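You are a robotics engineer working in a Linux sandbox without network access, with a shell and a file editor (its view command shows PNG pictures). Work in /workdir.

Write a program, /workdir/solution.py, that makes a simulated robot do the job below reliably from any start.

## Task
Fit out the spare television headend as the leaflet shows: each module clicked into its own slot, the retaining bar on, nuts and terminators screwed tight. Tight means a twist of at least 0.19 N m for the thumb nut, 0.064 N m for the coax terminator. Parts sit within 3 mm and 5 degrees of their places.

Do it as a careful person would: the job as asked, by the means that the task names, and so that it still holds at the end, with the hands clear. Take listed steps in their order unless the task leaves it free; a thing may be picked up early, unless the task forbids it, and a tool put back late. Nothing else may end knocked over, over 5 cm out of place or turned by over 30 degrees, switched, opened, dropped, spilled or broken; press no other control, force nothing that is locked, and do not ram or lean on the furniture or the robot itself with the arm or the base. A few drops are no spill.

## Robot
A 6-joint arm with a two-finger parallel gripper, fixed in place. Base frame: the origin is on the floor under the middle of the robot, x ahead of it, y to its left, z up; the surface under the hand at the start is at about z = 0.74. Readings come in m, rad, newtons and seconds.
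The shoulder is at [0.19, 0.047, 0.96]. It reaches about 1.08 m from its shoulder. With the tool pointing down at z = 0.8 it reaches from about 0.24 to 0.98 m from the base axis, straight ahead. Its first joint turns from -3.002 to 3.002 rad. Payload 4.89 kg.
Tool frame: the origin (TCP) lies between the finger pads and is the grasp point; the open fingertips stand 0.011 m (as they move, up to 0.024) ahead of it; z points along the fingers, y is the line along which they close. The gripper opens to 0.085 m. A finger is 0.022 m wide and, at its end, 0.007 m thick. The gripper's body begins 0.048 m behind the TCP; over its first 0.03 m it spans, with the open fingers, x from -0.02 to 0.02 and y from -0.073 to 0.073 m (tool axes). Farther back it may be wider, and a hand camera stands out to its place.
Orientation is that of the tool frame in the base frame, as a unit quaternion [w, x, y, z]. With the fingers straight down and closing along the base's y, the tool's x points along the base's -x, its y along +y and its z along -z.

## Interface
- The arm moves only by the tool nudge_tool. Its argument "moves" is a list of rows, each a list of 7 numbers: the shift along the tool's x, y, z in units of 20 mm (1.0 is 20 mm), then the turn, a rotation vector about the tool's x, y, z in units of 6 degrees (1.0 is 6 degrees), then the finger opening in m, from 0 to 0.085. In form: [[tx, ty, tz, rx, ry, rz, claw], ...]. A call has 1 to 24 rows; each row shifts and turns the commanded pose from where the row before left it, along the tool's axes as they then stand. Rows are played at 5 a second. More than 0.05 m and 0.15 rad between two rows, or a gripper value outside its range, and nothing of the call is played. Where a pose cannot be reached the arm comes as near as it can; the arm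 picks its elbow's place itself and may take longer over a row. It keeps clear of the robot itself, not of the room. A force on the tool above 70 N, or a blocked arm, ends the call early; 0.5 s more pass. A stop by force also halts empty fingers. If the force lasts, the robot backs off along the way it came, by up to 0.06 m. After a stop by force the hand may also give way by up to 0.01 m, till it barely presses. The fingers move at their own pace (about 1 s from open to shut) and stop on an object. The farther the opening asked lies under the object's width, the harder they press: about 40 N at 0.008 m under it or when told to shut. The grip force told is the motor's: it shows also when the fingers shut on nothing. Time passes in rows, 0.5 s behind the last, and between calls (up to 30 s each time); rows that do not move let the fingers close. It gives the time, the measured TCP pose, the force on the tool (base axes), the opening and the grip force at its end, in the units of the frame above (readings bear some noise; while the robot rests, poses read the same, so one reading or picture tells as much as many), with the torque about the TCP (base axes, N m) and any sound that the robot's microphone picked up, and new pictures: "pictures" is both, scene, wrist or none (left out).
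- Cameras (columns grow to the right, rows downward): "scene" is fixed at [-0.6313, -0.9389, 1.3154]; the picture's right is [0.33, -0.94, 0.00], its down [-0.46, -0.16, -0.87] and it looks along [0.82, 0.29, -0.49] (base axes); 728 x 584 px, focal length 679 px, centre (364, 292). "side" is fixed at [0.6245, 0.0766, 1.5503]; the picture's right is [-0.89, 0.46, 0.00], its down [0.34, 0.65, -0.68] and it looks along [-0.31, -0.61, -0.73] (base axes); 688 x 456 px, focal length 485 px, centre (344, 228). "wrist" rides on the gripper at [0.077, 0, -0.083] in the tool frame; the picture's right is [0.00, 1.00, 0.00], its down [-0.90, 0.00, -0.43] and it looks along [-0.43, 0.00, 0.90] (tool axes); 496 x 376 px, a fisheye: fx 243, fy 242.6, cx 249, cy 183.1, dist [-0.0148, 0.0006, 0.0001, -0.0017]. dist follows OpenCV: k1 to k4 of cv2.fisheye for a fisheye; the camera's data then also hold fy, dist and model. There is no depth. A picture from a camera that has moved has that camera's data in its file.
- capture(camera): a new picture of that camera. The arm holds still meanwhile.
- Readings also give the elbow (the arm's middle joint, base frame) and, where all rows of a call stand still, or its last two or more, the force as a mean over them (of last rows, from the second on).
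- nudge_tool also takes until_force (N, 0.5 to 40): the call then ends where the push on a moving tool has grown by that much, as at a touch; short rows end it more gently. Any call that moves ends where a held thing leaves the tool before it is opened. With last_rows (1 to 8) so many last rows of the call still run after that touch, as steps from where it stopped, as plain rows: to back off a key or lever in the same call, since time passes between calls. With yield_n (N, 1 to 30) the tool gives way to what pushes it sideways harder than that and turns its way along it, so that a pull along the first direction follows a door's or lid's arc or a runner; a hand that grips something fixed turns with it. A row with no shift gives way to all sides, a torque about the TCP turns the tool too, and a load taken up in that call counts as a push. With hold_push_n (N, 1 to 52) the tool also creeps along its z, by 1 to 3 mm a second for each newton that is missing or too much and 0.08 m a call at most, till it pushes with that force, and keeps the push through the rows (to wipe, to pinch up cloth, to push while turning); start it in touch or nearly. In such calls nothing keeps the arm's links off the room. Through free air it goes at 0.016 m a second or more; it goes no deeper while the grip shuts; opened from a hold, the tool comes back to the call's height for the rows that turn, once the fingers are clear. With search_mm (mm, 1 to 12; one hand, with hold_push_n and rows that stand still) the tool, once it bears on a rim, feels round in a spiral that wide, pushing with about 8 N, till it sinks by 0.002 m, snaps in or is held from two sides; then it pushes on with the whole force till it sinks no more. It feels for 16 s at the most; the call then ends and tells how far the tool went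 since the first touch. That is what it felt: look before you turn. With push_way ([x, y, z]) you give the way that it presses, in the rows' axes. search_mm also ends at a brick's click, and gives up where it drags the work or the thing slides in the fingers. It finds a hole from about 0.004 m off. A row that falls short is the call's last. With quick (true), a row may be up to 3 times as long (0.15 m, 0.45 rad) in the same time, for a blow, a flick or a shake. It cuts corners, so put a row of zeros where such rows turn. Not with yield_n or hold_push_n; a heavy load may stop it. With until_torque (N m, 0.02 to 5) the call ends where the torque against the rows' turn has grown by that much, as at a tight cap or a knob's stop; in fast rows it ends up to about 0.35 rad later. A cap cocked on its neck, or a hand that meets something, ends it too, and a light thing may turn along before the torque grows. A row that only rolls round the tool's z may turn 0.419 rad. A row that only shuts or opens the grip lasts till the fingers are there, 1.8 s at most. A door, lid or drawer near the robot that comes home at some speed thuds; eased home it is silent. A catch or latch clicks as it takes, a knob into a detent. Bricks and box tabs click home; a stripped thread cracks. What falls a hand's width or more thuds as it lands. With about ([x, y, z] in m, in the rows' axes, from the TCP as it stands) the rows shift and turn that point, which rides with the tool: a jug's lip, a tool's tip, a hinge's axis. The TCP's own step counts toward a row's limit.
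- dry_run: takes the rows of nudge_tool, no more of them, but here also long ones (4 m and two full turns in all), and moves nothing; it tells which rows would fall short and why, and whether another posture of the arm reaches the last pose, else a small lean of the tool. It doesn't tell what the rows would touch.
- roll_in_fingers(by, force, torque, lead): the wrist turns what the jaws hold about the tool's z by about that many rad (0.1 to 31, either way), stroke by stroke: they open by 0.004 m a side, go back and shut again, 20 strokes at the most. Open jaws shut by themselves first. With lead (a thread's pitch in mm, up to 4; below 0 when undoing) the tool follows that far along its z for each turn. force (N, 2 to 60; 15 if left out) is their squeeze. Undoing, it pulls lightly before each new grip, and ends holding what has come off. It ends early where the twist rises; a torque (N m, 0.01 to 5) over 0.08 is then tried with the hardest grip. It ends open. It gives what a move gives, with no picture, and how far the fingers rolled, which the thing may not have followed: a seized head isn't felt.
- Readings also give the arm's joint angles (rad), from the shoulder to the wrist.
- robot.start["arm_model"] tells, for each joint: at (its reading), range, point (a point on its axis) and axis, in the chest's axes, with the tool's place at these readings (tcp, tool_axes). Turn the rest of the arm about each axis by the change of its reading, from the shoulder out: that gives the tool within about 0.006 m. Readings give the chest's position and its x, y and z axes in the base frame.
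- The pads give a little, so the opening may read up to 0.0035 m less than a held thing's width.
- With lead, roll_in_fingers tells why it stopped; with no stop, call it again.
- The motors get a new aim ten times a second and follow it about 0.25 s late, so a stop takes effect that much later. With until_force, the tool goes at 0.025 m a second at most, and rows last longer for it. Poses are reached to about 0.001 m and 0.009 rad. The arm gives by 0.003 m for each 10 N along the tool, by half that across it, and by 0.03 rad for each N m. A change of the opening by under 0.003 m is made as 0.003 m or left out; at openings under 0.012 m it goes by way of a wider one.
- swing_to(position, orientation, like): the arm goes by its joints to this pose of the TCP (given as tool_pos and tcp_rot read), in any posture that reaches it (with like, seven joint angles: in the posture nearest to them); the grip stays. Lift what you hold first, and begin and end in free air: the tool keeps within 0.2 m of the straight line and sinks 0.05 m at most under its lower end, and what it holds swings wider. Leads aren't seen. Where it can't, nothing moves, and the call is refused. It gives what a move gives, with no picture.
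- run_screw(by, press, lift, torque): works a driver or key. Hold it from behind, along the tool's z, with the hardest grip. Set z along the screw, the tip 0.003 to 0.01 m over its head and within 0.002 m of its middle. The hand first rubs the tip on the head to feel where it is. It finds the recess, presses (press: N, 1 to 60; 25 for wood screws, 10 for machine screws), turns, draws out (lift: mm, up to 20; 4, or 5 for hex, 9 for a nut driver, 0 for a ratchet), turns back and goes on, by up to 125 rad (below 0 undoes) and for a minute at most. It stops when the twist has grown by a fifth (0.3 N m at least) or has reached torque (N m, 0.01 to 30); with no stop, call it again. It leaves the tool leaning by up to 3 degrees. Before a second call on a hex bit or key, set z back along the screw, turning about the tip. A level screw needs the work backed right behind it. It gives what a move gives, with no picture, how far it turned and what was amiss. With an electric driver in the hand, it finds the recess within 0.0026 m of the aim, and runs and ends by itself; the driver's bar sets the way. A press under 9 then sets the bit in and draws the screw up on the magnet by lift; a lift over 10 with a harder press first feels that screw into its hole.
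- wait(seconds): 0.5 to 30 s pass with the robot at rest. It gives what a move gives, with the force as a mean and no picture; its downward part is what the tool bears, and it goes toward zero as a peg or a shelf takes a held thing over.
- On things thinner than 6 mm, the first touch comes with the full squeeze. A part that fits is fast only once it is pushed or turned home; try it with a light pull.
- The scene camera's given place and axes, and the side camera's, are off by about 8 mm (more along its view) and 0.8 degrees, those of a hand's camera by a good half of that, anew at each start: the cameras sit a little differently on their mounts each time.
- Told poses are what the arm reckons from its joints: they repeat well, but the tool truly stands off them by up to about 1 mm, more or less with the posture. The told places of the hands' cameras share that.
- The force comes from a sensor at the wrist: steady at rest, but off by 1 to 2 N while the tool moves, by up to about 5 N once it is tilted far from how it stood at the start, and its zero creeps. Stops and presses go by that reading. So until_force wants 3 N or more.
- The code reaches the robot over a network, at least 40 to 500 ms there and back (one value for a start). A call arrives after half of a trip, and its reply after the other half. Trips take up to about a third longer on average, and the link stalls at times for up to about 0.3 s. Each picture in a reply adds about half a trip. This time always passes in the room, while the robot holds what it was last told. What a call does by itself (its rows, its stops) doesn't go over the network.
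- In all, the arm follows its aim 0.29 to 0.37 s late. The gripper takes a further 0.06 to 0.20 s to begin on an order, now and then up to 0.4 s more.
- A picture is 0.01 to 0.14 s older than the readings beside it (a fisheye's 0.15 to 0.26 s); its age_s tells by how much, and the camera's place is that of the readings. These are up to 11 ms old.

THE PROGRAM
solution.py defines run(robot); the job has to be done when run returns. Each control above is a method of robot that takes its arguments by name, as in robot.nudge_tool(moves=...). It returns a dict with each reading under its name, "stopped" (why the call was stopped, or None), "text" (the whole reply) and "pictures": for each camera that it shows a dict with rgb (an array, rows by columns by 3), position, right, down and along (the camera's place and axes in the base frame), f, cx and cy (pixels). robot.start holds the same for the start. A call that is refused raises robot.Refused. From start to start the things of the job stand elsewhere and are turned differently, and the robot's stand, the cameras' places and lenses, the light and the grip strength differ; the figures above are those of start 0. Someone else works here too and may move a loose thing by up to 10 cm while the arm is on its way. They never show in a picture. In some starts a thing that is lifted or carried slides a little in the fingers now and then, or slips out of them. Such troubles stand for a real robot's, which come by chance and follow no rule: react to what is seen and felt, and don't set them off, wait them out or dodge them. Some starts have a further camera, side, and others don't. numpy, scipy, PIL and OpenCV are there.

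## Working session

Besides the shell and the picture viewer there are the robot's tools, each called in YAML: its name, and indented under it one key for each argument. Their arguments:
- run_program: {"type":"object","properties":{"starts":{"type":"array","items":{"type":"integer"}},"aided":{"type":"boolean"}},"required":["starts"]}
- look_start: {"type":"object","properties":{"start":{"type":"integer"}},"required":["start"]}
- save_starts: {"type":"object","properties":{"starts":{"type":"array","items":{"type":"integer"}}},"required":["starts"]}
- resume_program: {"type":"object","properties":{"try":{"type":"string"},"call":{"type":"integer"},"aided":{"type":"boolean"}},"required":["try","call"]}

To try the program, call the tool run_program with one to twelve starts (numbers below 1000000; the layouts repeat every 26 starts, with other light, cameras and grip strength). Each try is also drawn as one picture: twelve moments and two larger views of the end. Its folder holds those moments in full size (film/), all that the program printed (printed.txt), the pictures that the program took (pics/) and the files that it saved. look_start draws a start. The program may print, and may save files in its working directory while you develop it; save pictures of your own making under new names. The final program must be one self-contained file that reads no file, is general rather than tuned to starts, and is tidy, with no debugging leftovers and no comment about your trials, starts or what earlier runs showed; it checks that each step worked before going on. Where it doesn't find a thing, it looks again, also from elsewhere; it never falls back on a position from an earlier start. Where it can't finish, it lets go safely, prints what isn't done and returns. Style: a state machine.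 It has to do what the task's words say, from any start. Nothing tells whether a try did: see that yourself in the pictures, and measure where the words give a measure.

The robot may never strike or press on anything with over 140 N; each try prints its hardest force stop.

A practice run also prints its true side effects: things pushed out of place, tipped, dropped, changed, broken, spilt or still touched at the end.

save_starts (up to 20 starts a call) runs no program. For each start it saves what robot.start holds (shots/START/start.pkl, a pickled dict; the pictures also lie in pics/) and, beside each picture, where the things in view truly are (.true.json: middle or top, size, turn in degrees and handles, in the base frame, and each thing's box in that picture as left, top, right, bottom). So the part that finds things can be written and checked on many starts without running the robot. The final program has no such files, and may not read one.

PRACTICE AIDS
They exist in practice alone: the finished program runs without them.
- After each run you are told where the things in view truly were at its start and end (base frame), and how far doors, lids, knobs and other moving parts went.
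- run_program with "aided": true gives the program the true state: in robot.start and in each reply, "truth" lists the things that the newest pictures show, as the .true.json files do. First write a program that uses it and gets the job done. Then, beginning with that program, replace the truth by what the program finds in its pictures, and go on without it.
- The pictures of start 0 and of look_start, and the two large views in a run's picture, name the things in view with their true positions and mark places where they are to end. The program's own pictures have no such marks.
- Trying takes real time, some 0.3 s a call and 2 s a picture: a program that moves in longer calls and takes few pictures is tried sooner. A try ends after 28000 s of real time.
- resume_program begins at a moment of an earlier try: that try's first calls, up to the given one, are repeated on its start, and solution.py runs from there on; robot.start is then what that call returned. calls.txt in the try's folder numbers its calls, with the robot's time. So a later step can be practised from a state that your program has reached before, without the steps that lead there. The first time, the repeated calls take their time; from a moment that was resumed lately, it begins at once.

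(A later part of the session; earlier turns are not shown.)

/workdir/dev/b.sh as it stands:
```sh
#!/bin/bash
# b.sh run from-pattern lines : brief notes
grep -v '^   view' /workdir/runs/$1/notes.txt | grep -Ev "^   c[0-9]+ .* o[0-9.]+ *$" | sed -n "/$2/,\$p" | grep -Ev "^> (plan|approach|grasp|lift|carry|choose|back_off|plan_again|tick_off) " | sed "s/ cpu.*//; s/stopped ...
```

run_program:
  starts: [146,147,148,149,150]
  aided: true

```text
start 146: the program ran to its end; ended at 272 s after 70 calls; force stops 0; side effects: none; picture: runs/030_start146/film.png
truly, at the start (base frame, m): retaining bar middle [0.535, -0.61, 0.747], turned -132.0 degrees; power module middle [0.016, -0.665, 0.763], turned 94.0 degrees; fan module middle [-0.043, -0.926, 0.758], turned 11.0 degrees; channel card middle [0.625, -0.315, 0.799], turned -112.0 degrees; channel card middle [0.506, -0.316, 0.799], turned -112.0 degrees; channel card middle [0.642, -0.273, 0.799], turned -112.0 degrees; channel card middle [0.558, -0.188, 0.799], turned -112.0 degrees; channel card middle [0.607, -0.358, 0.799], turned -112.0 degrees; channel card middle [0.541, -0.231, 0.799], turned -112.0 degrees; blank filler middle [0.279, -0.411, 0.752], turned 145.0 degrees; thumb nut middle [0.124, -0.531, 0.748], turned 90.0 degrees; thumb nut middle [0.256, -0.979, 0.748], turned -70.0 degrees; coax terminator middle [0.194, -0.629, 0.747], turned 81.0 degrees; coax terminator middle [0.312, -0.956, 0.747], turned -127.0 degrees; headend chassis middle [0.368, -0.58, 0.799], turned -135.0 degrees
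truly, at the end (base frame, m): retaining bar middle [0.355, -0.53, 0.843], turned -135.0 degrees; power module middle [0.016, -0.665, 0.763], turned 94.0 degrees; fan module middle [-0.043, -0.926, 0.758], turned 11.0 degrees; channel card middle [0.625, -0.315, 0.799], turned -112.0 degrees; channel card middle [0.506, -0.316, 0.799], turned -112.0 degrees; channel card middle [0.642, -0.273, 0.799], turned -112.0 degrees; channel card middle [0.558, -0.188, 0.799], turned -112.0 degrees; channel card middle [0.607, -0.358, 0.799], turned -112.0 degrees; channel card middle [0.541, -0.231, 0.799], turned -112.0 degrees; blank filler middle [0.279, -0.411, 0.752], turned 145.0 degrees; thumb nut middle [0.124, -0.531, 0.748], turned 90.0 degrees; thumb nut middle [0.256, -0.979, 0.748], turned -70.0 degrees; coax terminator middle [0.194, -0.629, 0.747], turned 81.0 degrees; coax terminator middle [0.312, -0.956, 0.747], turned -127.0 degrees; headend chassis middle [0.368, -0.58, 0.799], turned -135.0 degrees; card stand middle [0.585, -0.274, 0.758], turned -112.0 degrees
retaining bar: it lay on its side
retaining bar: it lay on its side
Not done: power module, orange card, blue card, white card, green card, purple card, yellow card, blank filler, fan module, left thumb nut, right thumb nut, front terminator, rear terminator

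start 147: the program ran to its end; ended at 282 s after 76 calls; force stops 0; side effects: none; picture: runs/030_start147/film.png
truly, at the start (base frame, m): retaining bar middle [0.424, -0.45, 0.747], turned 39.0 degrees; power module middle [0.208, -0.624, 0.763], turned -107.0 degrees; fan module middle [0.063, -0.808, 0.758], turned 152.0 degrees; channel card middle [0.75, -0.458, 0.799], turned -135.0 degrees; channel card middle [0.639, -0.413, 0.799], turned -135.0 degrees; channel card middle [0.782, -0.425, 0.799], turned -135.0 degrees; channel card middle [0.737, -0.315, 0.799], turned -135.0 degrees; channel card middle [0.717, -0.491, 0.799], turned -135.0 degrees; channel card middle [0.704, -0.348, 0.799], turned -135.0 degrees; blank filler middle [0.627, -0.615, 0.752], turned -156.0 degrees; thumb nut middle [0.202, -0.919, 0.748], turned 74.0 degrees; thumb nut middle [0.13, -0.739, 0.748], turned 43.0 degrees; coax terminator middle [0.34, -0.961, 0.747], turned 26.0 degrees; coax terminator middle [0.454, -0.928, 0.747], turned 173.0 degrees; module stand middle [0.278, -0.84, 0.758], turned -135.0 degrees
truly, at the end (base frame, m): retaining bar middle [0.426, -0.53, 0.843], turned 45.0 degrees; power module middle [0.208, -0.624, 0.763], turned -107.0 degrees; fan module middle [0.063, -0.808, 0.758], turned 152.0 degrees; channel card middle [0.75, -0.458, 0.799], turned -135.0 degrees; channel card middle [0.639, -0.413, 0.799], turned -135.0 degrees; channel card middle [0.782, -0.425, 0.799], turned -135.0 degrees; channel card middle [0.737, -0.315, 0.799], turned -135.0 degrees; channel card middle [0.717, -0.491, 0.799], turned -135.0 degrees; channel card middle [0.704, -0.348, 0.799], turned -135.0 degrees; blank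 filler middle [0.627, -0.615, 0.752], turned -156.0 degrees; thumb nut middle [0.202, -0.919, 0.748], turned 74.0 degrees; thumb nut middle [0.13, -0.739, 0.748], turned 43.0 degrees; coax terminator middle [0.34, -0.961, 0.747], turned 26.0 degrees; coax terminator middle [0.454, -0.928, 0.747], turned 173.0 degrees; headend chassis middle [0.439, -0.58, 0.799], turned -135.0 degrees; card stand middle [0.728, -0.404, 0.758], turned -135.0 degrees
retaining bar: it lay on its side
retaining bar: it slipped out of the fingers
Not done: power module, orange card, blue card, white card, green card, purple card, yellow card, blank filler, fan module, left thumb nut, right thumb nut, front terminator, rear terminator

start 148: the program ran to its end; ended at 334 s after 85 calls; force stops 0; side effects: none; picture: runs/030_start148/film.png
truly, at the start (base frame, m): retaining bar middle [0.351, -0.51, 0.747], turned 59.0 degrees; power module middle [0.486, -0.828, 0.763], turned 155.0 degrees; fan module middle [0.172, -1.02, 0.758], turned 100.0 degrees; channel card middle [0.741, -0.449, 0.799], turned -125.0 degrees; channel card middle [0.624, -0.424, 0.799], turned -125.0 degrees; channel card middle [0.767, -0.411, 0.799], turned -125.0 degrees; channel card middle [0.703, -0.31, 0.799], turned -125.0 degrees; channel card middle [0.715, -0.487, 0.799], turned -125.0 degrees; channel card middle [0.677, -0.348, 0.799], turned -125.0 degrees; blank filler middle [0.407, -0.461, 0.763], turned -26.0 degrees; thumb nut middle [0.149, -0.864, 0.748], turned 1.0 degrees; thumb nut middle [0.202, -0.54, 0.748], turned -23.0 degrees; coax terminator middle [-0.013, -0.882, 0.747], turned -13.0 degrees; coax terminator middle [0.162, -0.803, 0.747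], turned 121.0 degrees; headend chassis middle [0.438, -0.651, 0.799], turned -135.0 degrees
truly, at the end (base frame, m): retaining bar middle [0.424, -0.601, 0.843], turned 46.0 degrees; power module middle [0.486, -0.828, 0.763], turned 155.0 degrees; fan module middle [0.172, -1.02, 0.758], turned 100.0 degrees; channel card middle [0.741, -0.449, 0.799], turned -125.0 degrees; channel card middle [0.624, -0.424, 0.799], turned -125.0 degrees; channel card middle [0.767, -0.411, 0.799], turned -125.0 degrees; channel card middle [0.703, -0.31, 0.799], turned -125.0 degrees; channel card middle [0.715, -0.487, 0.799], turned -125.0 degrees; channel card middle [0.677, -0.348, 0.799], turned -125.0 degrees; blank filler middle [0.447, -0.476, 0.752], turned 58.0 degrees; thumb nut middle [0.149, -0.864, 0.748], turned 1.0 degrees; thumb nut middle [0.202, -0.54, 0.748], turned -23.0 degrees; coax terminator middle [-0.013, -0.882, 0.747], turned -13.0 degrees; coax terminator middle [0.162, -0.803, 0.747], turned 121.0 degrees; headend chassis middle [0.438, -0.649, 0.799], turned -135.0 degrees; card stand middle [0.71, -0.4, 0.758], turned -125.0 degrees
retaining bar: it lay on its side
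Not done: power module, orange card, blue card, white card, green card, purple card, yellow card, blank filler, fan module, left thumb nut, right thumb nut, front terminator, rear terminator

start 149: the program ran to its end; ended at 345 s after 95 calls; force stops 0; side effects: none; picture: runs/030_start149/film.png
truly, at the start (base frame, m): retaining bar middle [0.36, -0.533, 0.747], turned -135.0 degrees; power module middle [0.214, -0.966, 0.763], turned -54.0 degrees; fan module middle [0.15, -0.581, 0.758], turned -132.0 degrees; channel card middle [0.681, -0.372, 0.799], turned -125.0 degrees; channel card middle [0.565, -0.345, 0.799], turned -125.0 degrees; channel card middle [0.708, -0.334, 0.799], turned -125.0 degrees; channel card middle [0.645, -0.233, 0.799], turned -125.0 degrees; channel card middle [0.654, -0.409, 0.799], turned -125.0 degrees; channel card middle [0.618, -0.27, 0.799], turned -125.0 degrees; blank filler middle [0.761, -0.441, 0.752], turned -127.0 degrees; thumb nut middle [0.419, -0.822, 0.748], turned -102.0 degrees; thumb nut middle [0.304, -0.512, 0.748], turned -113.0 degrees; coax terminator middle [0.124, -0.706, 0.747], turned 93.0 degrees; coax terminator middle [0.043, -0.926, 0.747], turned 51.0 degrees; headend chassis middle [0.439, -0.58, 0.799], turned -135.0 degrees
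truly, at the end (base frame, m): retaining bar middle [0.424, -0.531, 0.843], turned 45.0 degrees; power module middle [0.214, -0.966, 0.763], turned -54.0 degrees; fan module middle [0.15, -0.581, 0.758], turned -132.0 degrees; channel card middle [0.681, -0.372, 0.799], turned -125.0 degrees; channel card middle [0.565, -0.345, 0.799], turned -125.0 degrees; channel card middle [0.708, -0.334, 0.799], turned -125.0 degrees; channel card middle [0.645, -0.233, 0.799], turned -125.0 degrees; channel card middle [0.654, -0.409, 0.799], turned -125.0 degrees; channel card middle [0.618, -0.27, 0.799], turned -125.0 degrees; blank filler middle [0.761, -0.441, 0.752], turned -127.0 degrees; thumb nut middle [0.419, -0.822, 0.748], turned -102.0 degrees; thumb nut middle [0.304, -0.512, 0.748], turned -113.0 degrees; coax terminator middle [0.124, -0.706, 0.747], turned 93.0 degrees; coax terminator middle [0.043, -0.926, 0.747], turned 51.0 degrees; headend chassis middle [0.439, -0.58, 0.799], turned -135.0 degrees; card stand middle [0.651, -0.322, 0.758], turned -125.0 degrees
retaining bar: the hand could not get at it
retaining bar: it is not where it was
retaining bar: it lay on its side
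retaining bar: it is not where it was
Not done: power module, orange card, blue card, white card, green card, purple card, yellow card, blank filler, fan module, left thumb nut, right thumb nut, front terminator, rear terminator

start 150: the program ran to its end; ended at 395 s after 103 calls; force stops 0; side effects: none; picture: runs/030_start150/film.png
truly, at the start (base frame, m): retaining bar middle [0.584, -0.217, 0.747], turned -91.0 degrees; power module middle [0.809, -0.182, 0.763], turned 152.0 degrees; fan module middle [0.854, -0.329, 0.758], turned -109.0 degrees; channel card middle [0.804, 0.195, 0.799], turned -65.0 degrees; channel card middle [0.724, 0.107, 0.799], turned -65.0 degrees; channel card middle [0.784, 0.237, 0.799], turned -65.0 degrees; channel card middle [0.665, 0.231, 0.799], turned -65.0 degrees; channel card middle [0.823, 0.154, 0.799], turned -65.0 degrees; channel card middle [0.685, 0.19, 0.799], turned -65.0 degrees; blank filler middle [0.593, 0.292, 0.752], turned -15.0 degrees; thumb nut middle [0.914, -0.425, 0.748], turned 168.0 degrees; thumb nut middle [0.497, -0.262, 0.748], turned -108.0 degrees; coax terminator middle [0.468, -0.523, 0.747], turned 96.0 degrees; coax terminator middle [0.441, -0.144, 0.747], turned -170.0 degrees; headend chassis middle [0.67, -0.15, 0.799], turned -90.0 degrees; module stand middle [0.74, -0.448, 0.758], turned -90.0 degrees
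truly, at the end (base frame, m): retaining bar middle [0.625, -0.124, 0.843], turned 90.0 degrees; power module middle [0.809, -0.182, 0.763], turned 152.0 degrees; fan module middle [0.854, -0.329, 0.758], turned -109.0 degrees; channel card middle [0.804, 0.195, 0.799], turned -65.0 degrees; channel card middle [0.724, 0.107, 0.799], turned -65.0 degrees; channel card middle [0.784, 0.237, 0.799], turned -65.0 degrees; channel card middle [0.665, 0.231, 0.799], turned -65.0 degrees; channel card middle [0.823, 0.154, 0.799], turned -65.0 degrees; channel card middle [0.685, 0.19, 0.799], turned -65.0 degrees; blank filler middle [0.593, 0.292, 0.752], turned -15.0 degrees; thumb nut middle [0.914, -0.425, 0.748], turned 168.0 degrees; thumb nut middle [0.497, -0.262, 0.748], turned -108.0 degrees; coax terminator middle [0.468, -0.523, 0.747], turned 96.0 degrees; coax terminator middle [0.441, -0.144, 0.747], turned -170.0 degrees; headend chassis middle [0.669, -0.15, 0.799], turned -90.0 degrees; card stand middle [0.746, 0.193, 0.758], turned -65.0 degrees
Not done: power module, orange card, blue card, white card, green card, purple card, yellow card, blank filler, fan module, left thumb nut, right thumb nut, front terminator, rear terminator
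```

```bash
cd /workdir; for s in 146 147 148; do echo == $s; W=150 dev/b.sh 030_start$s '^> tip_over' 200 | grep -v "^>\|confirm\|sight" | head -36; done
```

```text
== 146
   c33 p[546.8,-620.1,793.0] d[0.0,-0.2,-0.8] F[-0.6,1.0,0.4] o0.0 {uf3}  
   c34 p[547.0,-620.2,777.9] d[0.3,-0.3,4.9] F[-0.3,0.5,0.0] o0.0 {uf3} STOP 
   c35 p[547.1,-620.3,777.8] d[0.1,-0.1,-0.1] F[0.1,1.2,5.8] o0.0 {'hold_push_n': 6}  
   c36 p[558.8,-630.2,773.0] d[-0.2,0.8,-4.8] F[-1.2,0.0,-0.3] o0.0 {'hold_push_n': 6}  
!! retaining bar: it lay on its side
   c37 p[558.7,-630.1,812.6] d[-0.1,0.1,-0.4] F[0.2,0.5,-0.1] o0.0 {uf25}  
  follow retaining bar 0.89 at[-97,151,7] tilt0 moved 4.5 TRUE[-0.2,-1.1,-0.6]
  holes 0.00 0.0
  level retaining bar 1.00 at[-97,151,7] tilt0 moved 0.0 TRUE[-0.2,-0.9,-0.9]
   c43 p[555.6,-627.9,793.2] d[-0.0,-0.3,-0.5] F[-0.1,0.1,0.1] o0.0 {uf3}  
   c44 p[555.6,-627.9,779.0] d[-0.1,-0.4,6.0] F[0.3,-0.2,0.7] o0.0 {uf3} STOP 
   c45 p[555.6,-627.9,779.0] d[0.0,0.0,0.0] F[-0.6,1.0,5.7] o0.0 {'hold_push_n': 6}  
   c46 p[567.1,-638.9,772.5] d[-0.4,-0.3,-6.5] F[-0.1,0.4,1.2] o0.0 {'hold_push_n': 6}  
!! retaining bar: it lay on its side
   c47 p[567.1,-638.9,813.2] d[0.0,0.0,0.7] F[0.2,0.7,0.1] o0.0 {uf25}  
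  follow retaining bar 0.90 at[-98,162,6] tilt1 moved 6.2 TRUE[-8.2,5.9,0.1]
  holes 2.08 -0.2
  level retaining bar 1.00 at[-98,162,7] tilt0 moved 0.0 TRUE[-8.2,6.3,-0.9]
  plan cost 0.47 stops 0 grasp 10 w15 lift 0.025
  level retaining bar 1.00 at[-98,162,7] tilt0 moved 0.0 TRUE[-8.2,6.2,-0.9]
   c54 p[589.1,-583.1,768.4] d[-0.1,0.4,-0.2] F[-0.5,0.2,0.3] o0.0344 {uf6}  
   c56 p[589.5,-583.8,793.4] d[0.3,-0.3,-0.2] F[0.6,0.4,-1.2] o0.0151 {uf15}  
  held retaining bar 0.97 at[-25,-44,139] tilt0 slid[-0.3,-0.4,-0.7][-0.0,-0.0,-0.2] TRUE[0.3,-0.9,-2.1]
   c59 p[395.2,-491.0,876.7] d[0.4,-0.0,-0.2] F[0.3,0.6,-1.5] o0.0148 {uf4}  
   c60 p[395.4,-491.0,864.5] d[0.6,-0.0,5.4] F[-0.1,0.6,-0.1] o0.0148 {uf4} STOP 
  follow retaining bar 0.92 at[-25,-43,104] tilt4 moved 3.0 TRUE[-0.9,0.1,-2.4]
  polish retaining bar 1.00 at[-25,-43,105] tilt5 moved 0.0 TRUE[-0.8,0.1,-2.5]
== 147
   c33 p[413.5,-436.8,793.6] d[0.3,0.1,-0.4] F[-0.5,-0.2,0.2] o0.0 {uf3}  
   c34 p[413.7,-436.9,778.0] d[0.6,-0.0,4.8] F[-0.3,-0.3,0.4] o0.0 {uf3} STOP 
   c35 p[413.7,-436.8,778.0] d[0.0,0.1,0.0] F[-1.2,1.2,5.6] o0.0 {'hold_push_n': 6}  
   c36 p[403.4,-424.2,770.9] d[-0.1,0.2,-7.1] F[-0.5,-0.3,0.1] o0.0 {'hold_push_n': 6}  
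!! retaining bar: it lay on its side
   c37 p[403.3,-424.2,811.4] d[-0.1,0.0,0.5] F[-0.5,-0.1,-0.5] o0.0 {uf25}  
  follow retaining bar 0.16 at[-81,-118,7] tilt5 moved 2.3 TRUE[12.1,-12.1,-0.8]
  find retaining bar 0.93 at[-73,-103,7] tilt0 moved 18.3 TRUE[6.5,4.0,-0.9]
  holes 1.89 -7.7
  level retaining bar 1.00 at[-80,-102,7] tilt0 moved 0.0 TRUE[0.8,-0.6,-1.1]
  plan cost 2.18 stops 1 grasp 0 w15 lift 0.025
  level retaining bar 1.00 at[-81,-102,7] tilt0 moved 0.0 TRUE[0.7,-0.7,-1.1]
   c44 p[527.4,-362.9,768.4] d[-0.1,0.6,-0.4] F[-0.6,-0.4,0.4] o0.0336 {uf6}  
   c46 p[526.9,-363.6,793.9] d[-0.6,-0.1,0.1] F[-0.5,0.0,-1.8] o0.0149 {uf15}  
  held retaining bar 0.88 at[-51,-140,33] tilt0 slid[1.1,-1.0,0.3][0.0,-0.3,0.1] TRUE[-0.5,-2.1,-1.2]
   c48 p[479.3,-359.3,778.3] d[0.3,-0.2,3.3] F[-0.6,0.2,1.6] o0.0056 {uf10} STOP the held thing left th
!! retaining bar: it slipped out of the fingers
   c49 p[479.6,-357.6,793.3] d[0.4,0.1,-0.1] F[-0.5,-0.3,-0.5] o0.0343 {uf25}  
  find retaining bar 0.88 at[-50,-140,6] tilt0 TRUE[0.8,-1.0,-0.6]
  follow retaining bar 0.93 at[-50,-141,5] tilt2 moved 2.2 TRUE[0.7,-1.8,0.8]
  holes 3.11 0.6
  level retaining bar 1.00 at[-50,-140,7] tilt0 moved 0.0 TRUE[0.8,-1.0,-1.1]
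  plan cost 0.48 stops 0 grasp 10 w15 lift 0.025
  level retaining bar 1.00 at[-50,-140,7] tilt0 moved 0.0 TRUE[0.7,-0.9,-1.1]
   c59 p[416.8,-408.4,768.4] d[0.3,0.5,-0.4] F[-0.6,-0.0,0.6] o0.034 {uf6}  
   c61 p[416.5,-408.8,793.9] d[-0.0,0.1,0.1] F[-0.7,-0.3,-1.8] o0.0151 {uf15}  
  held retaining bar 0.98 at[-26,-45,140] tilt1 slid[0.2,-0.9,-0.4][0.0,-0.8,-0.2] TRUE[0.5,-1.2,-2.8]
   c64 p[465.4,-490.8,877.3] d[0.7,0.1,0.1] F[-1.0,0.1,-0.8] o0.0149 {uf4}  
   c65 p[465.1,-491.0,865.1] d[0.4,-0.1,5.7] F[-0.1,0.0,1.0] o0.0149 {uf4} STOP 
  follow retaining bar 0.97 at[-25,-44,105] tilt4 moved 2.6 TRUE[1.2,-0.2,-3.1]
  polish retaining bar 1.00 at[-25,-44,105] tilt4 moved 0.0 TRUE[1.3,-0.2,-3.1]
== 148
   c38 p[336.5,-501.6,793.2] d[0.1,0.4,-0.0] F[0.3,0.1,-0.3] o0.0 {uf3}  
   c39 p[336.5,-501.8,777.1] d[0.1,0.3,4.6] F[-0.2,0.1,-0.4] o0.0 {uf3} STOP 
   c40 p[336.5,-501.7,777.1] d[0.0,0.1,0.0] F[-0.8,1.8,5.6] o0.0 {'hold_push_n': 6}  
   c41 p[322.8,-493.0,771.4] d[0.0,0.5,-5.7] F[0.1,-0.1,0.0] o0.0 {'hold_push_n': 6}  
!! retaining bar: it lay on its side
   c42 p[322.8,-492.9,811.7] d[0.0,0.1,0.3] F[0.2,-0.1,-0.2] o0.0 {uf25}  
  follow retaining bar 0.05 at[-34,-176,6] tilt0 moved 2.5 TRUE[13.5,-7.8,0.6]
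  find retaining bar 0.84 at[-44,-163,6] tilt0 moved 18.6 TRUE[-3.1,-6.0,0.3]
  holes 1.44 -6.9
  level retaining bar 1.00 at[-38,-161,7] tilt0 moved 0.0 TRUE[0.4,-0.7,-0.4]
  plan cost 0.54 stops 0 grasp 10 w15 lift 0.055
  level retaining bar 1.00 at[-38,-161,7] tilt0 moved 0.0 TRUE[0.4,-0.5,-0.4]
   c49 p[322.5,-556.5,767.8] d[0.2,0.1,-0.3] F[-0.1,-0.1,-0.0] o0.034 {uf6}  
   c51 p[322.5,-556.8,823.4] d[0.2,-0.2,0.3] F[0.3,0.0,-2.7] o0.015 {uf15}  
  held retaining bar 0.98 at[-26,-44,139] tilt1 slid[0.0,-0.1,-0.5][0.0,-0.5,0.1] TRUE[-0.2,-0.3,-1.8]
   c55 p[463.3,-562.1,884.7] d[0.7,1.1,8.2] F[1.8,2.3,-2.2] o0.015 {uf4} STOP 
   c56 p[463.9,-561.8,862.7] d[0.6,0.3,-22.0] F[0.3,0.8,4.4] o0.0156 {'hold_push_n': 8, 'search_mm': 4}  {'went': [0.0005, 0.0002, -0.0011]}
   c57 p[463.5,-561.5,862.7] d[-0.4,0.3,5.3] F[-1.5,2.0,0.3] o0.0153 {uf4} STOP 
  follow retaining bar 0.95 at[-26,-44,103] tilt3 moved 3.8 TRUE[-0.6,-0.1,-0.7]
  holes 0.05 2.5
  polish retaining bar 1.00 at[-26,-44,103] tilt3 moved 0.0 TRUE[-0.6,-0.1,-0.6]
  plan cost 0.23 stops 0 grasp 10 w15 lift 0.040
  polish retaining bar 1.00 at[-25,-44,103] tilt4 moved 0.0 TRUE[-0.3,0.1,-0.6]
   c67 p[385.2,-639.1,865.0] d[0.1,-0.0,-0.4] F[0.7,-0.2,-0.3] o0.0343 {uf6}  
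   c69 p[385.4,-639.3,905.2] d[0.3,-0.2,-0.2] F[-0.3,-0.2,-3.0] o0.0153 {uf15}  
  held retaining bar 0.97 at[-25,-43,138] tilt1 slid[-0.0,-0.1,0.6][0.0,-0.8,-0.0] TRUE[0.0,-0.1,-2.2]
   c73 p[462.1,-561.2,877.0] d[0.1,0.2,-0.5] F[0.1,0.3,-2.2] o0.0153 {uf4}  
   c74 p[462.3,-561.4,865.7] d[0.3,0.0,6.0] F[0.6,-0.2,-0.4] o0.0153 {uf4} STOP 
  follow retaining bar 0.94 at[-24,-45,103] tilt3 moved 4.4 TRUE[1.1,0.8,-0.6]
  polish retaining bar 1.00 at[-24,-45,103] tilt4 moved 0.0 TRUE[1.1,0.9,-0.3]
```

```bash
cd /workdir; W=150 dev/b.sh 030_start149 '^> drag' 200 | grep -v "confirm\|sight" | head -60; W=150 dev/b.sh 030_start150 '^> inspect' 200 | grep -v "confirm\|sight\|^>" | head -40
```

```text
> drag retaining bar t150
   c33 p[359.3,-534.7,793.2] d[0.3,0.1,-0.6] F[0.4,0.3,0.6] o0.0 {uf3}  
   c34 p[359.3,-534.7,777.9] d[0.3,0.1,4.9] F[0.5,-0.1,0.2] o0.0 {uf3} STOP 
   c35 p[359.3,-534.6,777.8] d[0.0,0.1,-0.1] F[-0.7,3.1,11.6] o0.0 {'hold_push_n': 12}  
   c36 p[334.7,-549.8,777.8] d[1.4,-0.2,0.0] F[4.6,2.5,11.5] o0.0 {'hold_push_n': 12}  
!! retaining bar: the hand could not get at it
   c37 p[332.5,-549.9,812.6] d[-2.2,-0.1,-5.2] F[-0.2,0.1,-0.5] o0.0 {uf25}  
> inspect retaining bar t182
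  follow retaining bar 0.12 at[82,-103,7] tilt0 moved 2.9 TRUE[28.8,17.8,-0.8]
  find retaining bar 0.88 at[29,-95,7] tilt0 moved 53.6 TRUE[-14.5,-14.5,-1.2]
  follow right thumb nut 0.87 at[48,-142,7] tilt0 moved 1.7 TRUE[0.8,1.8,0.5]
!! retaining bar: it is not where it was
   c41 p[326.8,-526.9,908.1] d[-0.3,0.3,-1.3] F[0.4,0.0,-0.3] o0.0849 {uf25}  
> inspect retaining bar t197
  follow retaining bar 0.90 at[28,-94,8] tilt4 moved 2.4 TRUE[-15.1,-14.2,-2.3]
  holes 0.00 0.0
  level retaining bar 1.00 at[28,-95,7] tilt0 moved 0.0 TRUE[-15.1,-14.4,-0.9]
> tip_over retaining bar t204
   c46 p[375.3,-487.0,793.6] d[-0.0,0.1,-0.2] F[0.3,0.6,-0.1] o0.0 {uf3}  
   c47 p[374.8,-487.3,778.0] d[-0.4,-0.1,5.0] F[0.4,0.3,0.0] o0.0 {uf3} STOP 
   c48 p[374.7,-487.2,778.0] d[-0.1,0.1,0.0] F[-0.6,1.9,5.6] o0.0 {'hold_push_n': 6}  
   c49 p[363.3,-475.5,771.7] d[-0.0,0.4,-6.3] F[0.2,0.0,0.2] o0.0 {'hold_push_n': 6}  
!! retaining bar: it lay on its side
   c50 p[363.7,-476.0,812.5] d[0.4,-0.5,0.8] F[0.1,0.1,-0.1] o0.0 {uf25}  
> inspect retaining bar t226
  follow retaining bar 0.11 at[29,-110,7] tilt0 moved 1.0 TRUE[-3.7,-25.0,-0.5]
  find retaining bar 0.85 at[42,-95,7] tilt0 moved 21.2 TRUE[-5.2,-4.8,-0.6]
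  follow right thumb nut 0.89 at[48,-142,6] tilt1 moved 0.8 TRUE[0.3,1.5,0.9]
!! retaining bar: it is not where it was
   c54 p[302.8,-501.9,910.3] d[0.5,0.0,-0.3] F[0.4,0.3,-0.8] o0.0851 {uf25}  
> inspect retaining bar t239
  follow retaining bar 0.85 at[42,-94,6] tilt1 moved 1.8 TRUE[-5.3,-4.2,0.5]
  holes 1.65 -7.6
  level retaining bar 1.00 at[50,-95,7] tilt0 moved 0.0 TRUE[0.4,0.7,-0.9]
  plan cost 3.11 stops 1 grasp 3 w15 lift 0.025
  level retaining bar 1.00 at[50,-95,7] tilt0 moved 0.0 TRUE[0.3,0.8,-0.9]
   c60 p[231.9,-652.7,770.7] d[-0.3,0.7,-0.2] F[0.1,0.8,1.0] o0.0336 {uf6}  
   c62 p[232.1,-652.9,795.7] d[-0.1,0.5,-0.2] F[-0.2,1.2,-0.7] o0.0147 {uf15}  
  held retaining bar 0.85 at[-74,-239,22] tilt4 slid[0.9,0.6,-0.3][-0.1,4.2,-0.2] TRUE[-0.1,-0.1,-2.6]
> put_down retaining bar t283
   c66 p[391.1,-234.7,776.5] d[-0.2,0.0,-0.5] F[1.9,-0.1,-1.0] o0.0152 {uf10}  
   c67 p[391.4,-234.9,770.9] d[0.1,-0.2,11.9] F[1.7,-0.1,0.0] o0.0147 {uf3} STOP 
> inspect retaining bar t291
  follow retaining bar 0.92 at[-68,-239,9] tilt1 moved 6.1 TRUE[0.7,2.2,-2.8]
  holes 0.79 0.9
  polish retaining bar 1.00 at[-68,-239,10] tilt2 moved 0.0 TRUE[0.8,2.5,-3.5]
  plan cost 0.16 stops 0 grasp 10 w15 lift 0.025
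  polish retaining bar 1.00 at[-68,-239,10] tilt1 moved 0.0 TRUE[0.9,2.6,-4.1]
   c76 p[344.3,-316.6,773.2] d[-0.2,-0.1,0.2] F[0.7,0.2,0.4] o0.034 {uf6}  
   c78 p[344.2,-316.2,797.5] d[-0.3,0.3,-0.5] F[0.6,0.3,-2.4] o0.0147 {uf15}  
  held retaining bar 0.88 at[-26,-43,139] tilt2 slid[-0.0,1.0,0.6][-0.0,-1.6,-0.0] TRUE[1.7,2.9,-3.6]
> lay_bar retaining bar t318
   c81 p[462.8,-493.1,889.9] d[0.0,-0.6,11.3] F[-0.6,-0.9,-1.0] o0.0147 {uf4} STOP 
   c82 p[460.3,-494.2,868.1] d[-2.5,-1.1,-21.8] F[-1.6,-1.8,3.2] o0.0152 {'hold_push_n': 8, 'search_mm': 4} STOP it sank and bears agai{'went': [-0.00
   c83 p[460.3,-494.2,868.1] d[0.0,0.0,7.1] F[0.2,0.2,-0.1] o0.0152 {uf4} STOP 
> inspect retaining bar t336
  follow retaining bar 0.90 at[-23,-44,106] tilt3 moved 2.3 TRUE[0.8,1.5,-3.5]
  polish retaining bar 1.00 at[-24,-45,106] tilt4 moved 0.0 TRUE[0.8,1.5,-3.6]
> finish retaining bar t345
  follow retaining bar 0.94 at[68,-85,9] tilt1 moved 5.8 TRUE[-1.9,1.6,-3.2]
  holes 0.79 -0.4
  polish retaining bar 1.00 at[68,-85,10] tilt1 moved 0.0 TRUE[-1.9,1.9,-4.0]
  plan cost 2.69 stops 1 grasp 1 w15 lift 0.025
  polish retaining bar 1.00 at[68,-85,11] tilt1 moved 0.0 TRUE[-1.9,1.8,-4.7]
   c35 p[583.4,-360.7,770.9] d[-1.2,-0.1,0.0] F[-1.2,-0.6,0.2] o0.0345 {uf6}  
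   c37 p[583.4,-360.9,795.7] d[-1.2,-0.3,-0.2] F[-1.0,-0.1,-2.0] o0.0147 {uf15}  
  held retaining bar 0.96 at[230,-257,27] tilt2 slid[-1.3,1.5,0.6][-0.1,1.7,-0.2] TRUE[-1.2,0.0,-2.2]
   c41 p[410.7,-238.5,776.6] d[-0.3,-0.7,-0.2] F[1.0,0.7,-1.4] o0.0147 {uf10}  
   c42 p[410.9,-238.4,771.2] d[-0.1,-0.6,12.4] F[1.0,1.0,0.3] o0.0147 {uf3} STOP 
  follow retaining bar 0.87 at[232,-259,6] tilt3 moved 3.7 TRUE[-1.0,0.3,0.1]
  holes 1.21 0.4
  level retaining bar 1.00 at[232,-259,7] tilt0 moved 0.0 TRUE[-1.6,0.8,-0.8]
  plan cost 0.43 stops 0 grasp 10 w15 lift 0.025
  level retaining bar 1.00 at[232,-259,7] tilt0 moved 0.0 TRUE[-1.4,0.6,-0.8]
   c51 p[412.3,-328.0,768.1] d[-0.2,-0.4,-0.4] F[0.0,0.3,0.3] o0.034 {uf6}  
   c53 p[412.4,-327.6,793.4] d[-0.1,-0.0,-0.1] F[-0.1,-0.1,-2.3] o0.0152 {uf15}  
  held retaining bar 0.96 at[-25,-43,140] tilt0 slid[-0.0,1.1,-1.5][-0.0,-0.2,0.2] TRUE[-1.3,0.8,-2.1]
   c56 p[626.3,-70.5,875.7] d[-0.4,0.3,-0.1] F[-0.9,0.3,-1.3] o0.0147 {uf4}  
   c57 p[626.1,-70.6,864.1] d[-0.6,0.2,6.1] F[0.0,0.5,0.4] o0.0147 {uf4} STOP 
  follow retaining bar 0.94 at[-24,-43,107] tilt2 moved 7.5 TRUE[-2.3,2.5,-4.5]
  holes 0.00 0.0
  polish retaining bar 1.00 at[-24,-43,108] tilt2 moved 0.0 TRUE[-2.3,2.7,-5.3]
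  plan cost 0.18 stops 0 grasp 10 w15 lift 0.025
  polish retaining bar 1.00 at[-24,-43,108] tilt1 moved 0.0 TRUE[-2.1,3.0,-6.1]
   c66 p[627.9,-72.4,870.5] d[-0.1,-0.2,-0.0] F[-0.1,0.0,0.2] o0.034 {uf6}  
   c68 p[627.9,-72.4,894.4] d[-0.1,-0.2,-1.1] F[-0.2,0.4,-2.2] o0.0147 {uf15}  
  held retaining bar 0.97 at[-26,-42,135] tilt0 slid[0.0,1.3,3.5][-0.0,0.6,0.0] TRUE[-1.2,2.6,-4.6]
   c71 p[626.7,-71.0,886.6] d[0.2,-0.5,5.4] F[-0.4,-1.9,-2.0] o0.0147 {uf4} STOP 
   c72 p[627.0,-71.6,869.3] d[0.3,-0.6,-17.3] F[-1.1,-0.1,5.2] o0.0156 {'hold_push_n': 8, 'search_mm': 4}  {'went': [0.0003, -0.0007, -0.0017]}
   c73 p[626.8,-71.7,869.3] d[-0.2,-0.1,6.4] F[-1.1,-0.1,1.1] o0.0152 {uf4} STOP 
  follow retaining bar 0.93 at[-24,-43,107] tilt1 moved 7.6 TRUE[-1.3,1.4,-4.7]
  polish retaining bar 1.00 at[-24,-43,108] tilt2 moved 0.0 TRUE[-1.3,1.6,-5.5]
  plan cost 0.18 stops 0 grasp 10 w15 lift 0.025
  polish retaining bar 1.00 at[-24,-43,109] tilt1 moved 0.0 TRUE[-1.4,1.6,-6.6]
   c82 p[628.4,-72.3,871.0] d[-0.1,-0.5,-0.1] F[-0.1,0.1,0.2] o0.0336 {uf6}  
   c84 p[627.9,-71.8,895.8] d[-0.6,0.0,-0.3] F[-0.2,0.3,-2.1] o0.0147 {uf15}  
  held retaining bar 0.97 at[-25,-43,137] tilt2 slid[-0.1,1.5,3.3][-0.0,-1.8,-0.1] TRUE[-1.7,2.0,-4.6]
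   c87 p[625.9,-70.9,892.5] d[-0.4,-0.2,11.5] F[-0.3,-0.6,-0.9] o0.0147 {uf4} STOP 
   c88 p[625.5,-70.1,868.9] d[-0.4,0.8,-23.6] F[-0.7,-1.4,4.8] o0.0161 {'hold_push_n': 8, 'search_mm': 4}  {'went': [-0.0008, 0.001, -0.0019]}
```

```bash
cd /workdir; for r in runs/02[1357]*; do echo -n "$(basename $r | sed s/_start/:/)=$(grep -c '^> lay_bar' $r/notes.txt) "; done; echo; grep -h "polish retaining" runs/02[1357]*/notes.txt | sed 's/ cpu.*//; s/polish retaining bar 1.00//; s/moved 0.0//' | paste - - ; sed -n 1,110p src/f1_edges.py
```

```text
021:101=1 021:89=1 021:90=1 021:91=1 021:92=1 021:93=4 021:94=2 021:95=1 021:96=1 021:97=1 021:98=1 021:99=1 023:102=1 023:103=1 023:104=1 023:105=1 023:106=0 023:107=1 023:108=1 023:109=1 023:110=1 023:111=1 023:112=1 023:113=1 025:114=2 025:115=1 025:116=1 025:117=1 025:118=1 025:119=1 025:120=1 025:121=1 025:122=1 025:123=1 025:124=1 025:132=1 027:117=0 027:125=1 027:126=1 027:127=1 027:128=1 027:129=1 027:130=1 027:131=1 027:133=1 027:134=1 027:145=1 027:91=0 
   at[-25,-44,104] tilt4  TRUE[-0.1,-0.7,-2.0]	   at[-24,-44,106] tilt4  TRUE[-0.1,-0.6,-3.5]
   at[-25,-43,104] tilt1  TRUE[0.4,1.8,-1.6]	   at[-25,-43,105] tilt3  TRUE[-0.7,1.9,-2.4]
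   at[-25,-43,102] tilt4  TRUE[0.4,-0.2,0.9]	   at[-26,-44,103] tilt5  TRUE[0.8,-1.4,-1.0]
   at[-38,-43,103] tilt2  TRUE[-1.3,1.1,-0.5]	   at[-38,-43,103] tilt2  TRUE[-1.5,1.0,-0.9]
   at[-25,-44,104] tilt3  TRUE[-0.6,1.3,-1.6]	   at[-25,-43,103] tilt4  TRUE[0.8,-0.0,-0.7]
   at[-26,-44,105] tilt4  TRUE[0.0,0.6,-3.3]	   at[-25,-44,103] tilt3  TRUE[-0.2,0.9,-0.9]
   at[-25,-44,102] tilt2  TRUE[1.3,0.6,0.3]	   at[-26,-43,103] tilt4  TRUE[0.5,-0.8,-1.9]
   at[-25,-43,105] tilt4  TRUE[-0.1,-0.4,-3.3]	   at[-24,-44,103] tilt5  TRUE[0.7,1.3,-0.5]
   at[-25,-43,103] tilt3  TRUE[-0.9,1.2,0.7]	   at[-24,-43,104] tilt4  TRUE[0.8,2.2,-2.7]
   at[3,140,10] tilt2  TRUE[1.9,-2.0,-3.5]	   at[3,140,11] tilt1  TRUE[1.8,-2.1,-4.5]
   at[-26,-44,103] tilt4  TRUE[0.6,-0.0,-0.6]	   at[-25,-44,104] tilt3  TRUE[0.7,1.5,-2.0]
   at[-24,-44,106] tilt1  TRUE[-0.2,0.6,-3.8]	   at[-75,-230,11] tilt1  TRUE[-2.1,-0.9,-4.2]
   at[-75,-230,11] tilt1  TRUE[-1.9,-1.0,-4.7]	   at[-26,-44,105] tilt3  TRUE[-1.6,0.5,-2.2]
   at[-25,-44,105] tilt4  TRUE[1.5,1.2,-2.1]	   at[-26,-44,106] tilt1  TRUE[-0.1,0.5,-4.6]
   at[-24,-45,102] tilt4  TRUE[1.0,2.2,0.4]	   at[-24,-44,106] tilt2  TRUE[1.6,0.9,-3.3]
   at[-24,-44,107] tilt0  TRUE[1.5,0.5,-4.4]	   at[-25,-44,107] tilt1  TRUE[1.2,0.1,-5.0]
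   at[-25,-44,105] tilt4  TRUE[-1.6,-0.6,-2.1]	   at[-25,-44,106] tilt0  TRUE[-0.1,0.1,-3.9]
   at[-24,-43,107] tilt4  TRUE[1.8,1.3,-5.3]	   at[-26,-44,103] tilt3  TRUE[0.4,0.2,0.2]
   at[-25,-44,105] tilt4  TRUE[-1.1,0.9,-3.0]	   at[-24,-44,105] tilt4  TRUE[1.2,-0.4,-3.7]
   at[-25,-44,106] tilt3  TRUE[0.4,2.4,-4.2]	   at[-25,-43,103] tilt4  TRUE[-1.5,0.2,-0.6]
   at[-25,-43,102] tilt4  TRUE[-0.9,0.3,-0.3]	   at[-25,-44,105] tilt1  TRUE[-1.0,1.0,-3.0]
   at[-26,-44,105] tilt4  TRUE[0.4,-1.0,-3.4]	   at[-25,-44,104] tilt3  TRUE[0.9,1.0,-1.8]
   at[-25,-43,104] tilt3  TRUE[-1.0,1.7,-3.0]	   at[-26,-44,103] tilt3  TRUE[-0.9,1.5,-1.2]
   at[-25,-43,105] tilt4  TRUE[-0.1,-0.3,-2.9]	   at[-25,-45,104] tilt2  TRUE[-1.1,-0.8,-0.7]
   at[-25,-43,104] tilt3  TRUE[-0.4,1.2,-1.1]	   at[-25,-43,105] tilt4  TRUE[1.8,1.1,-2.9]
   at[-25,-44,104] tilt4  TRUE[0.3,1.2,-1.5]	   at[-24,-44,102] tilt1  TRUE[1.2,1.4,-0.1]
   at[-24,-43,107] tilt4  TRUE[-1.5,0.1,-4.8]	
from e_view import *  # BUILD-DROP


# --------------------------------------------------------------------------------------------
# Fine poses, from a shape's edges
# --------------------------------------------------------------------------------------------
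def sight(eye, points, placed, grow):
    """The share of the way from the eye to each point that is free of the placed shapes."""
    share = np.ones(len(points))
    rays = unit(points - eye)
    for shape, T in placed:
        back = inv(T)
        for prism in shape.prisms:
            offset = apply(T, prism.middle[:3, 3]) - eye
            along = np.maximum(rays @ offset, 0)
            near = offset @ offset - along ** 2 < (np.linalg.norm(prism.half) + grow) ** 2
            if near.any():
                share[near] = np.minimum(share[near], prism.entry(apply(back, eye), apply(back, points[near]), grow))
    return share


def outline_in(view, shape, T, others):
    """The points of the shape's edges that the view shows: in its own frame, as pixels, their normals, and which are grooves."""
    eye = apply(inv(T), view.eye)
    pixel = np.linalg.norm(eye - shape.centre) / view.camera.focal[0]
    points, along, _, _ = shape.edge_points(eye, *shape.outline(eye, 3 * pixel))
    grooves = shape.grooves[np.sum(unit(eye - shape.grooves[:, 0]) * shape.grooves[:, 2], axis=1) > pixel / (1.7 * MM)]
    grooves = grooves[sight(eye, grooves[:, 0] + MM * grooves[:, 2], [(shape, np.eye(4))], MM / 2) == 1]
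    dark = np.repeat([False, True], [len(points), len(grooves)])
    points, along = np.vstack([points, grooves[:, 0]]), np.vstack([along, grooves[:, 1]])
    world = apply(T, points)
    pixels = view.project(world)
    tangent = view.project(apply(T, points + along * pixel)) - pixels
    keep = view.sees(world) & (np.linalg.norm(tangent, axis=1) > 0.2)
    keep &= np.all((pixels > 4) & (pixels < view.camera.size - 5), axis=1)
    keep[keep] = sight(view.eye, world[keep] + 2 * MM * unit(view.eye - world[keep]), others, 0.5 * MM) == 1
    return points[keep], pixels[keep], unit(tangent[keep]) @ [[0, 1], [-1, 0]], dark[keep]


def nearest_edges(view, pixels, normals, dark, reach):
    """How far along each normal the picture has an edge, or a dark line, and how clear that is, from 0 to 1."""
    if len(pixels) == 0:
        return np.zeros(0), np.zeros(0)
    steps = np.arange(-reach - 2.5, reach + 2.51, 0.25)
    lines = pixels[:, None] + steps[:, None] * normals[:, None]
    beside = (normals @ [[0, 1], [-1, 0]])[:, None]
    profile = sample(view.rgb, np.array([lines - beside, lines, lines + beside]), cv2.INTER_CUBIC).mean(axis=0)
    slope = np.linalg.norm(profile[:, 10:-6] - profile[:, 6:-10], axis=2)
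    trough = np.sum(np.minimum(profile[:, 16:], profile[:, :-16]) - profile[:, 8:-8], axis=2) * 0.7
    slope = cv2.GaussianBlur(np.where(dark[:, None], trough, slope), (7, 1), 1.5)
    before, at, after, steps = slope[:, :-2], slope[:, 1:-1], slope[:, 2:], steps[9:-9]
    merit = np.where((at >= before) & (at > after), at * np.exp(-0.85 * (steps / reach) ** 2), 0)
    best = np.arange(len(pixels)), merit.argmax(axis=1)
    a, b, c = before[best], at[best], after[best]
    offset = steps[best[1]] + 0.125 * (a - c) / np.minimum(a - 2 * b + c, -1e-6)
    return np.clip(offset, -reach, reach), np.where(merit[best] > 0, np.clip((b - 5) / 15, 0, 1), 0)


def red_rim(view, pixels, normals, _, reach):
    """The same for the outermost of the pixels and the rim of the chassis's red, which no other edge is mistaken for."""
    if len(pixels) < 3:
        return np.zeros(len(pixels)), np.zeros(len(pixels))
    hull = cv2.convexHull(np.float32(pixels))
    outermost = np.array([cv2.pointPolygonTest(hull, pixel, True) < 1 for pixel in pixels.tolist()])
    lines = pixels[:, None] + np.linspace(-reach, reach, 41)[:, None] * normals[:, None]
    red = sample(view.shows("red frame"), lines)
    drop = red[:, 0] - red[:, -1]
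    return np.sign(drop) * (2 * red.mean(axis=1) - 1) * reach, outermost * np.abs(drop) * sample(view.open, lines).min(axis=1)


def fit_edges(shape, T, views, others, spread, axes=None, reaches=(3, 2, 1.5, 1.2), mount_spread=None, edges=nearest_edges):
    """Moves a pose until the shape's edges lie on those of the pictures.

    `spread` is how far the pose may plausibly shift (mm) and turn (degrees) along the frame `axes`.
    With `mount_spread` the camera's seat on the tool is corrected too.
    Returns the pose and the share of the edges that were found in place.
    """
    camera = views[0].camera
    axes = shift(*apply(T, shape.centre)) if axes is None else axes
    local, seat = inv(axes) @ T, camera.correction
    scale = np.array(list(spread) + list(mount_spread or [])) * np.resize([MM] * 3 + [DEG] * 3, 12 if mount_spread else 6)

    def poses(x):
        d = x * scale
        return axes @ pose(d[:3], d[3:6]) @ local, seat @ pose(d[6:9], d[9:]) if mount_spread else seat

    x, support = np.zeros(len(scale)), 0.0
    for reach in reaches:
        T, camera.correction = poses(x)
        seen = [(view, *outline_in(view, shape, T, others)) for view in views]
        offset, clear = map(np.concatenate, zip(*[edges(view, *outline, reach) for view, _, *outline in seen]))
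        if len(offset) < 8:
            return T, 0.0

        def moved(x):
            T, correction = poses(x)
            return np.concatenate([np.sum((camera.project(apply(inv(view.told @ correction) @ T, points)) - pixels) * normals, axis=1)
                                   for view, points, pixels, normals, _ in seen])

        J = np.column_stack([moved(x + 1e-3 * e) / 1e-3 for e in np.eye(len(x))])
        step = np.zeros(len(x))
        for _ in range(8):
            weight = clear / (1 + ((J @ step - offset) / (0.3 * reach)) ** 2) / reach
            step = np.linalg.solve(J.T @ (J * weight[:, None]) + np.eye(len(x)), J.T @ (weight * offset) - x)
        x = x + step
        support = np.mean(np.minimum(1, 3 * clear) * (np.abs(J @ step - offset) < 0.8))
    T, camera.correction = poses(x)
    return T, support
```

```bash
cd /workdir/dev; cat show.py; OMP_NUM_THREADS=1 python show.py 030_start150 follow retaining 0 3 2 2 20
```

```text
# show.py run how name first count [scale] [cols] [margin]
from rec import *
R=Run(sys.argv[1]); F=R.fits(sys.argv[2],sys.argv[3])[int(sys.argv[4]):][:int(sys.argv[5])]
scale=float(sys.argv[6]) if len(sys.argv)>6 else 2; cols=int(sys.argv[7]) if len(sys.argv)>7 else 3; margin=int(sys.argv[8]) if len(sys.argv)>8 else 25
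ims=[];lab=[]
for f in F:
    if f['pose'] is None: continue
    p=R.pics(f,scale,margin); ims+=p; lab+=[f"{f['how']} {f['merit']:.2f} v{i}" for i in f['views']]
tile(ims,cols,1,labels=lab)
```

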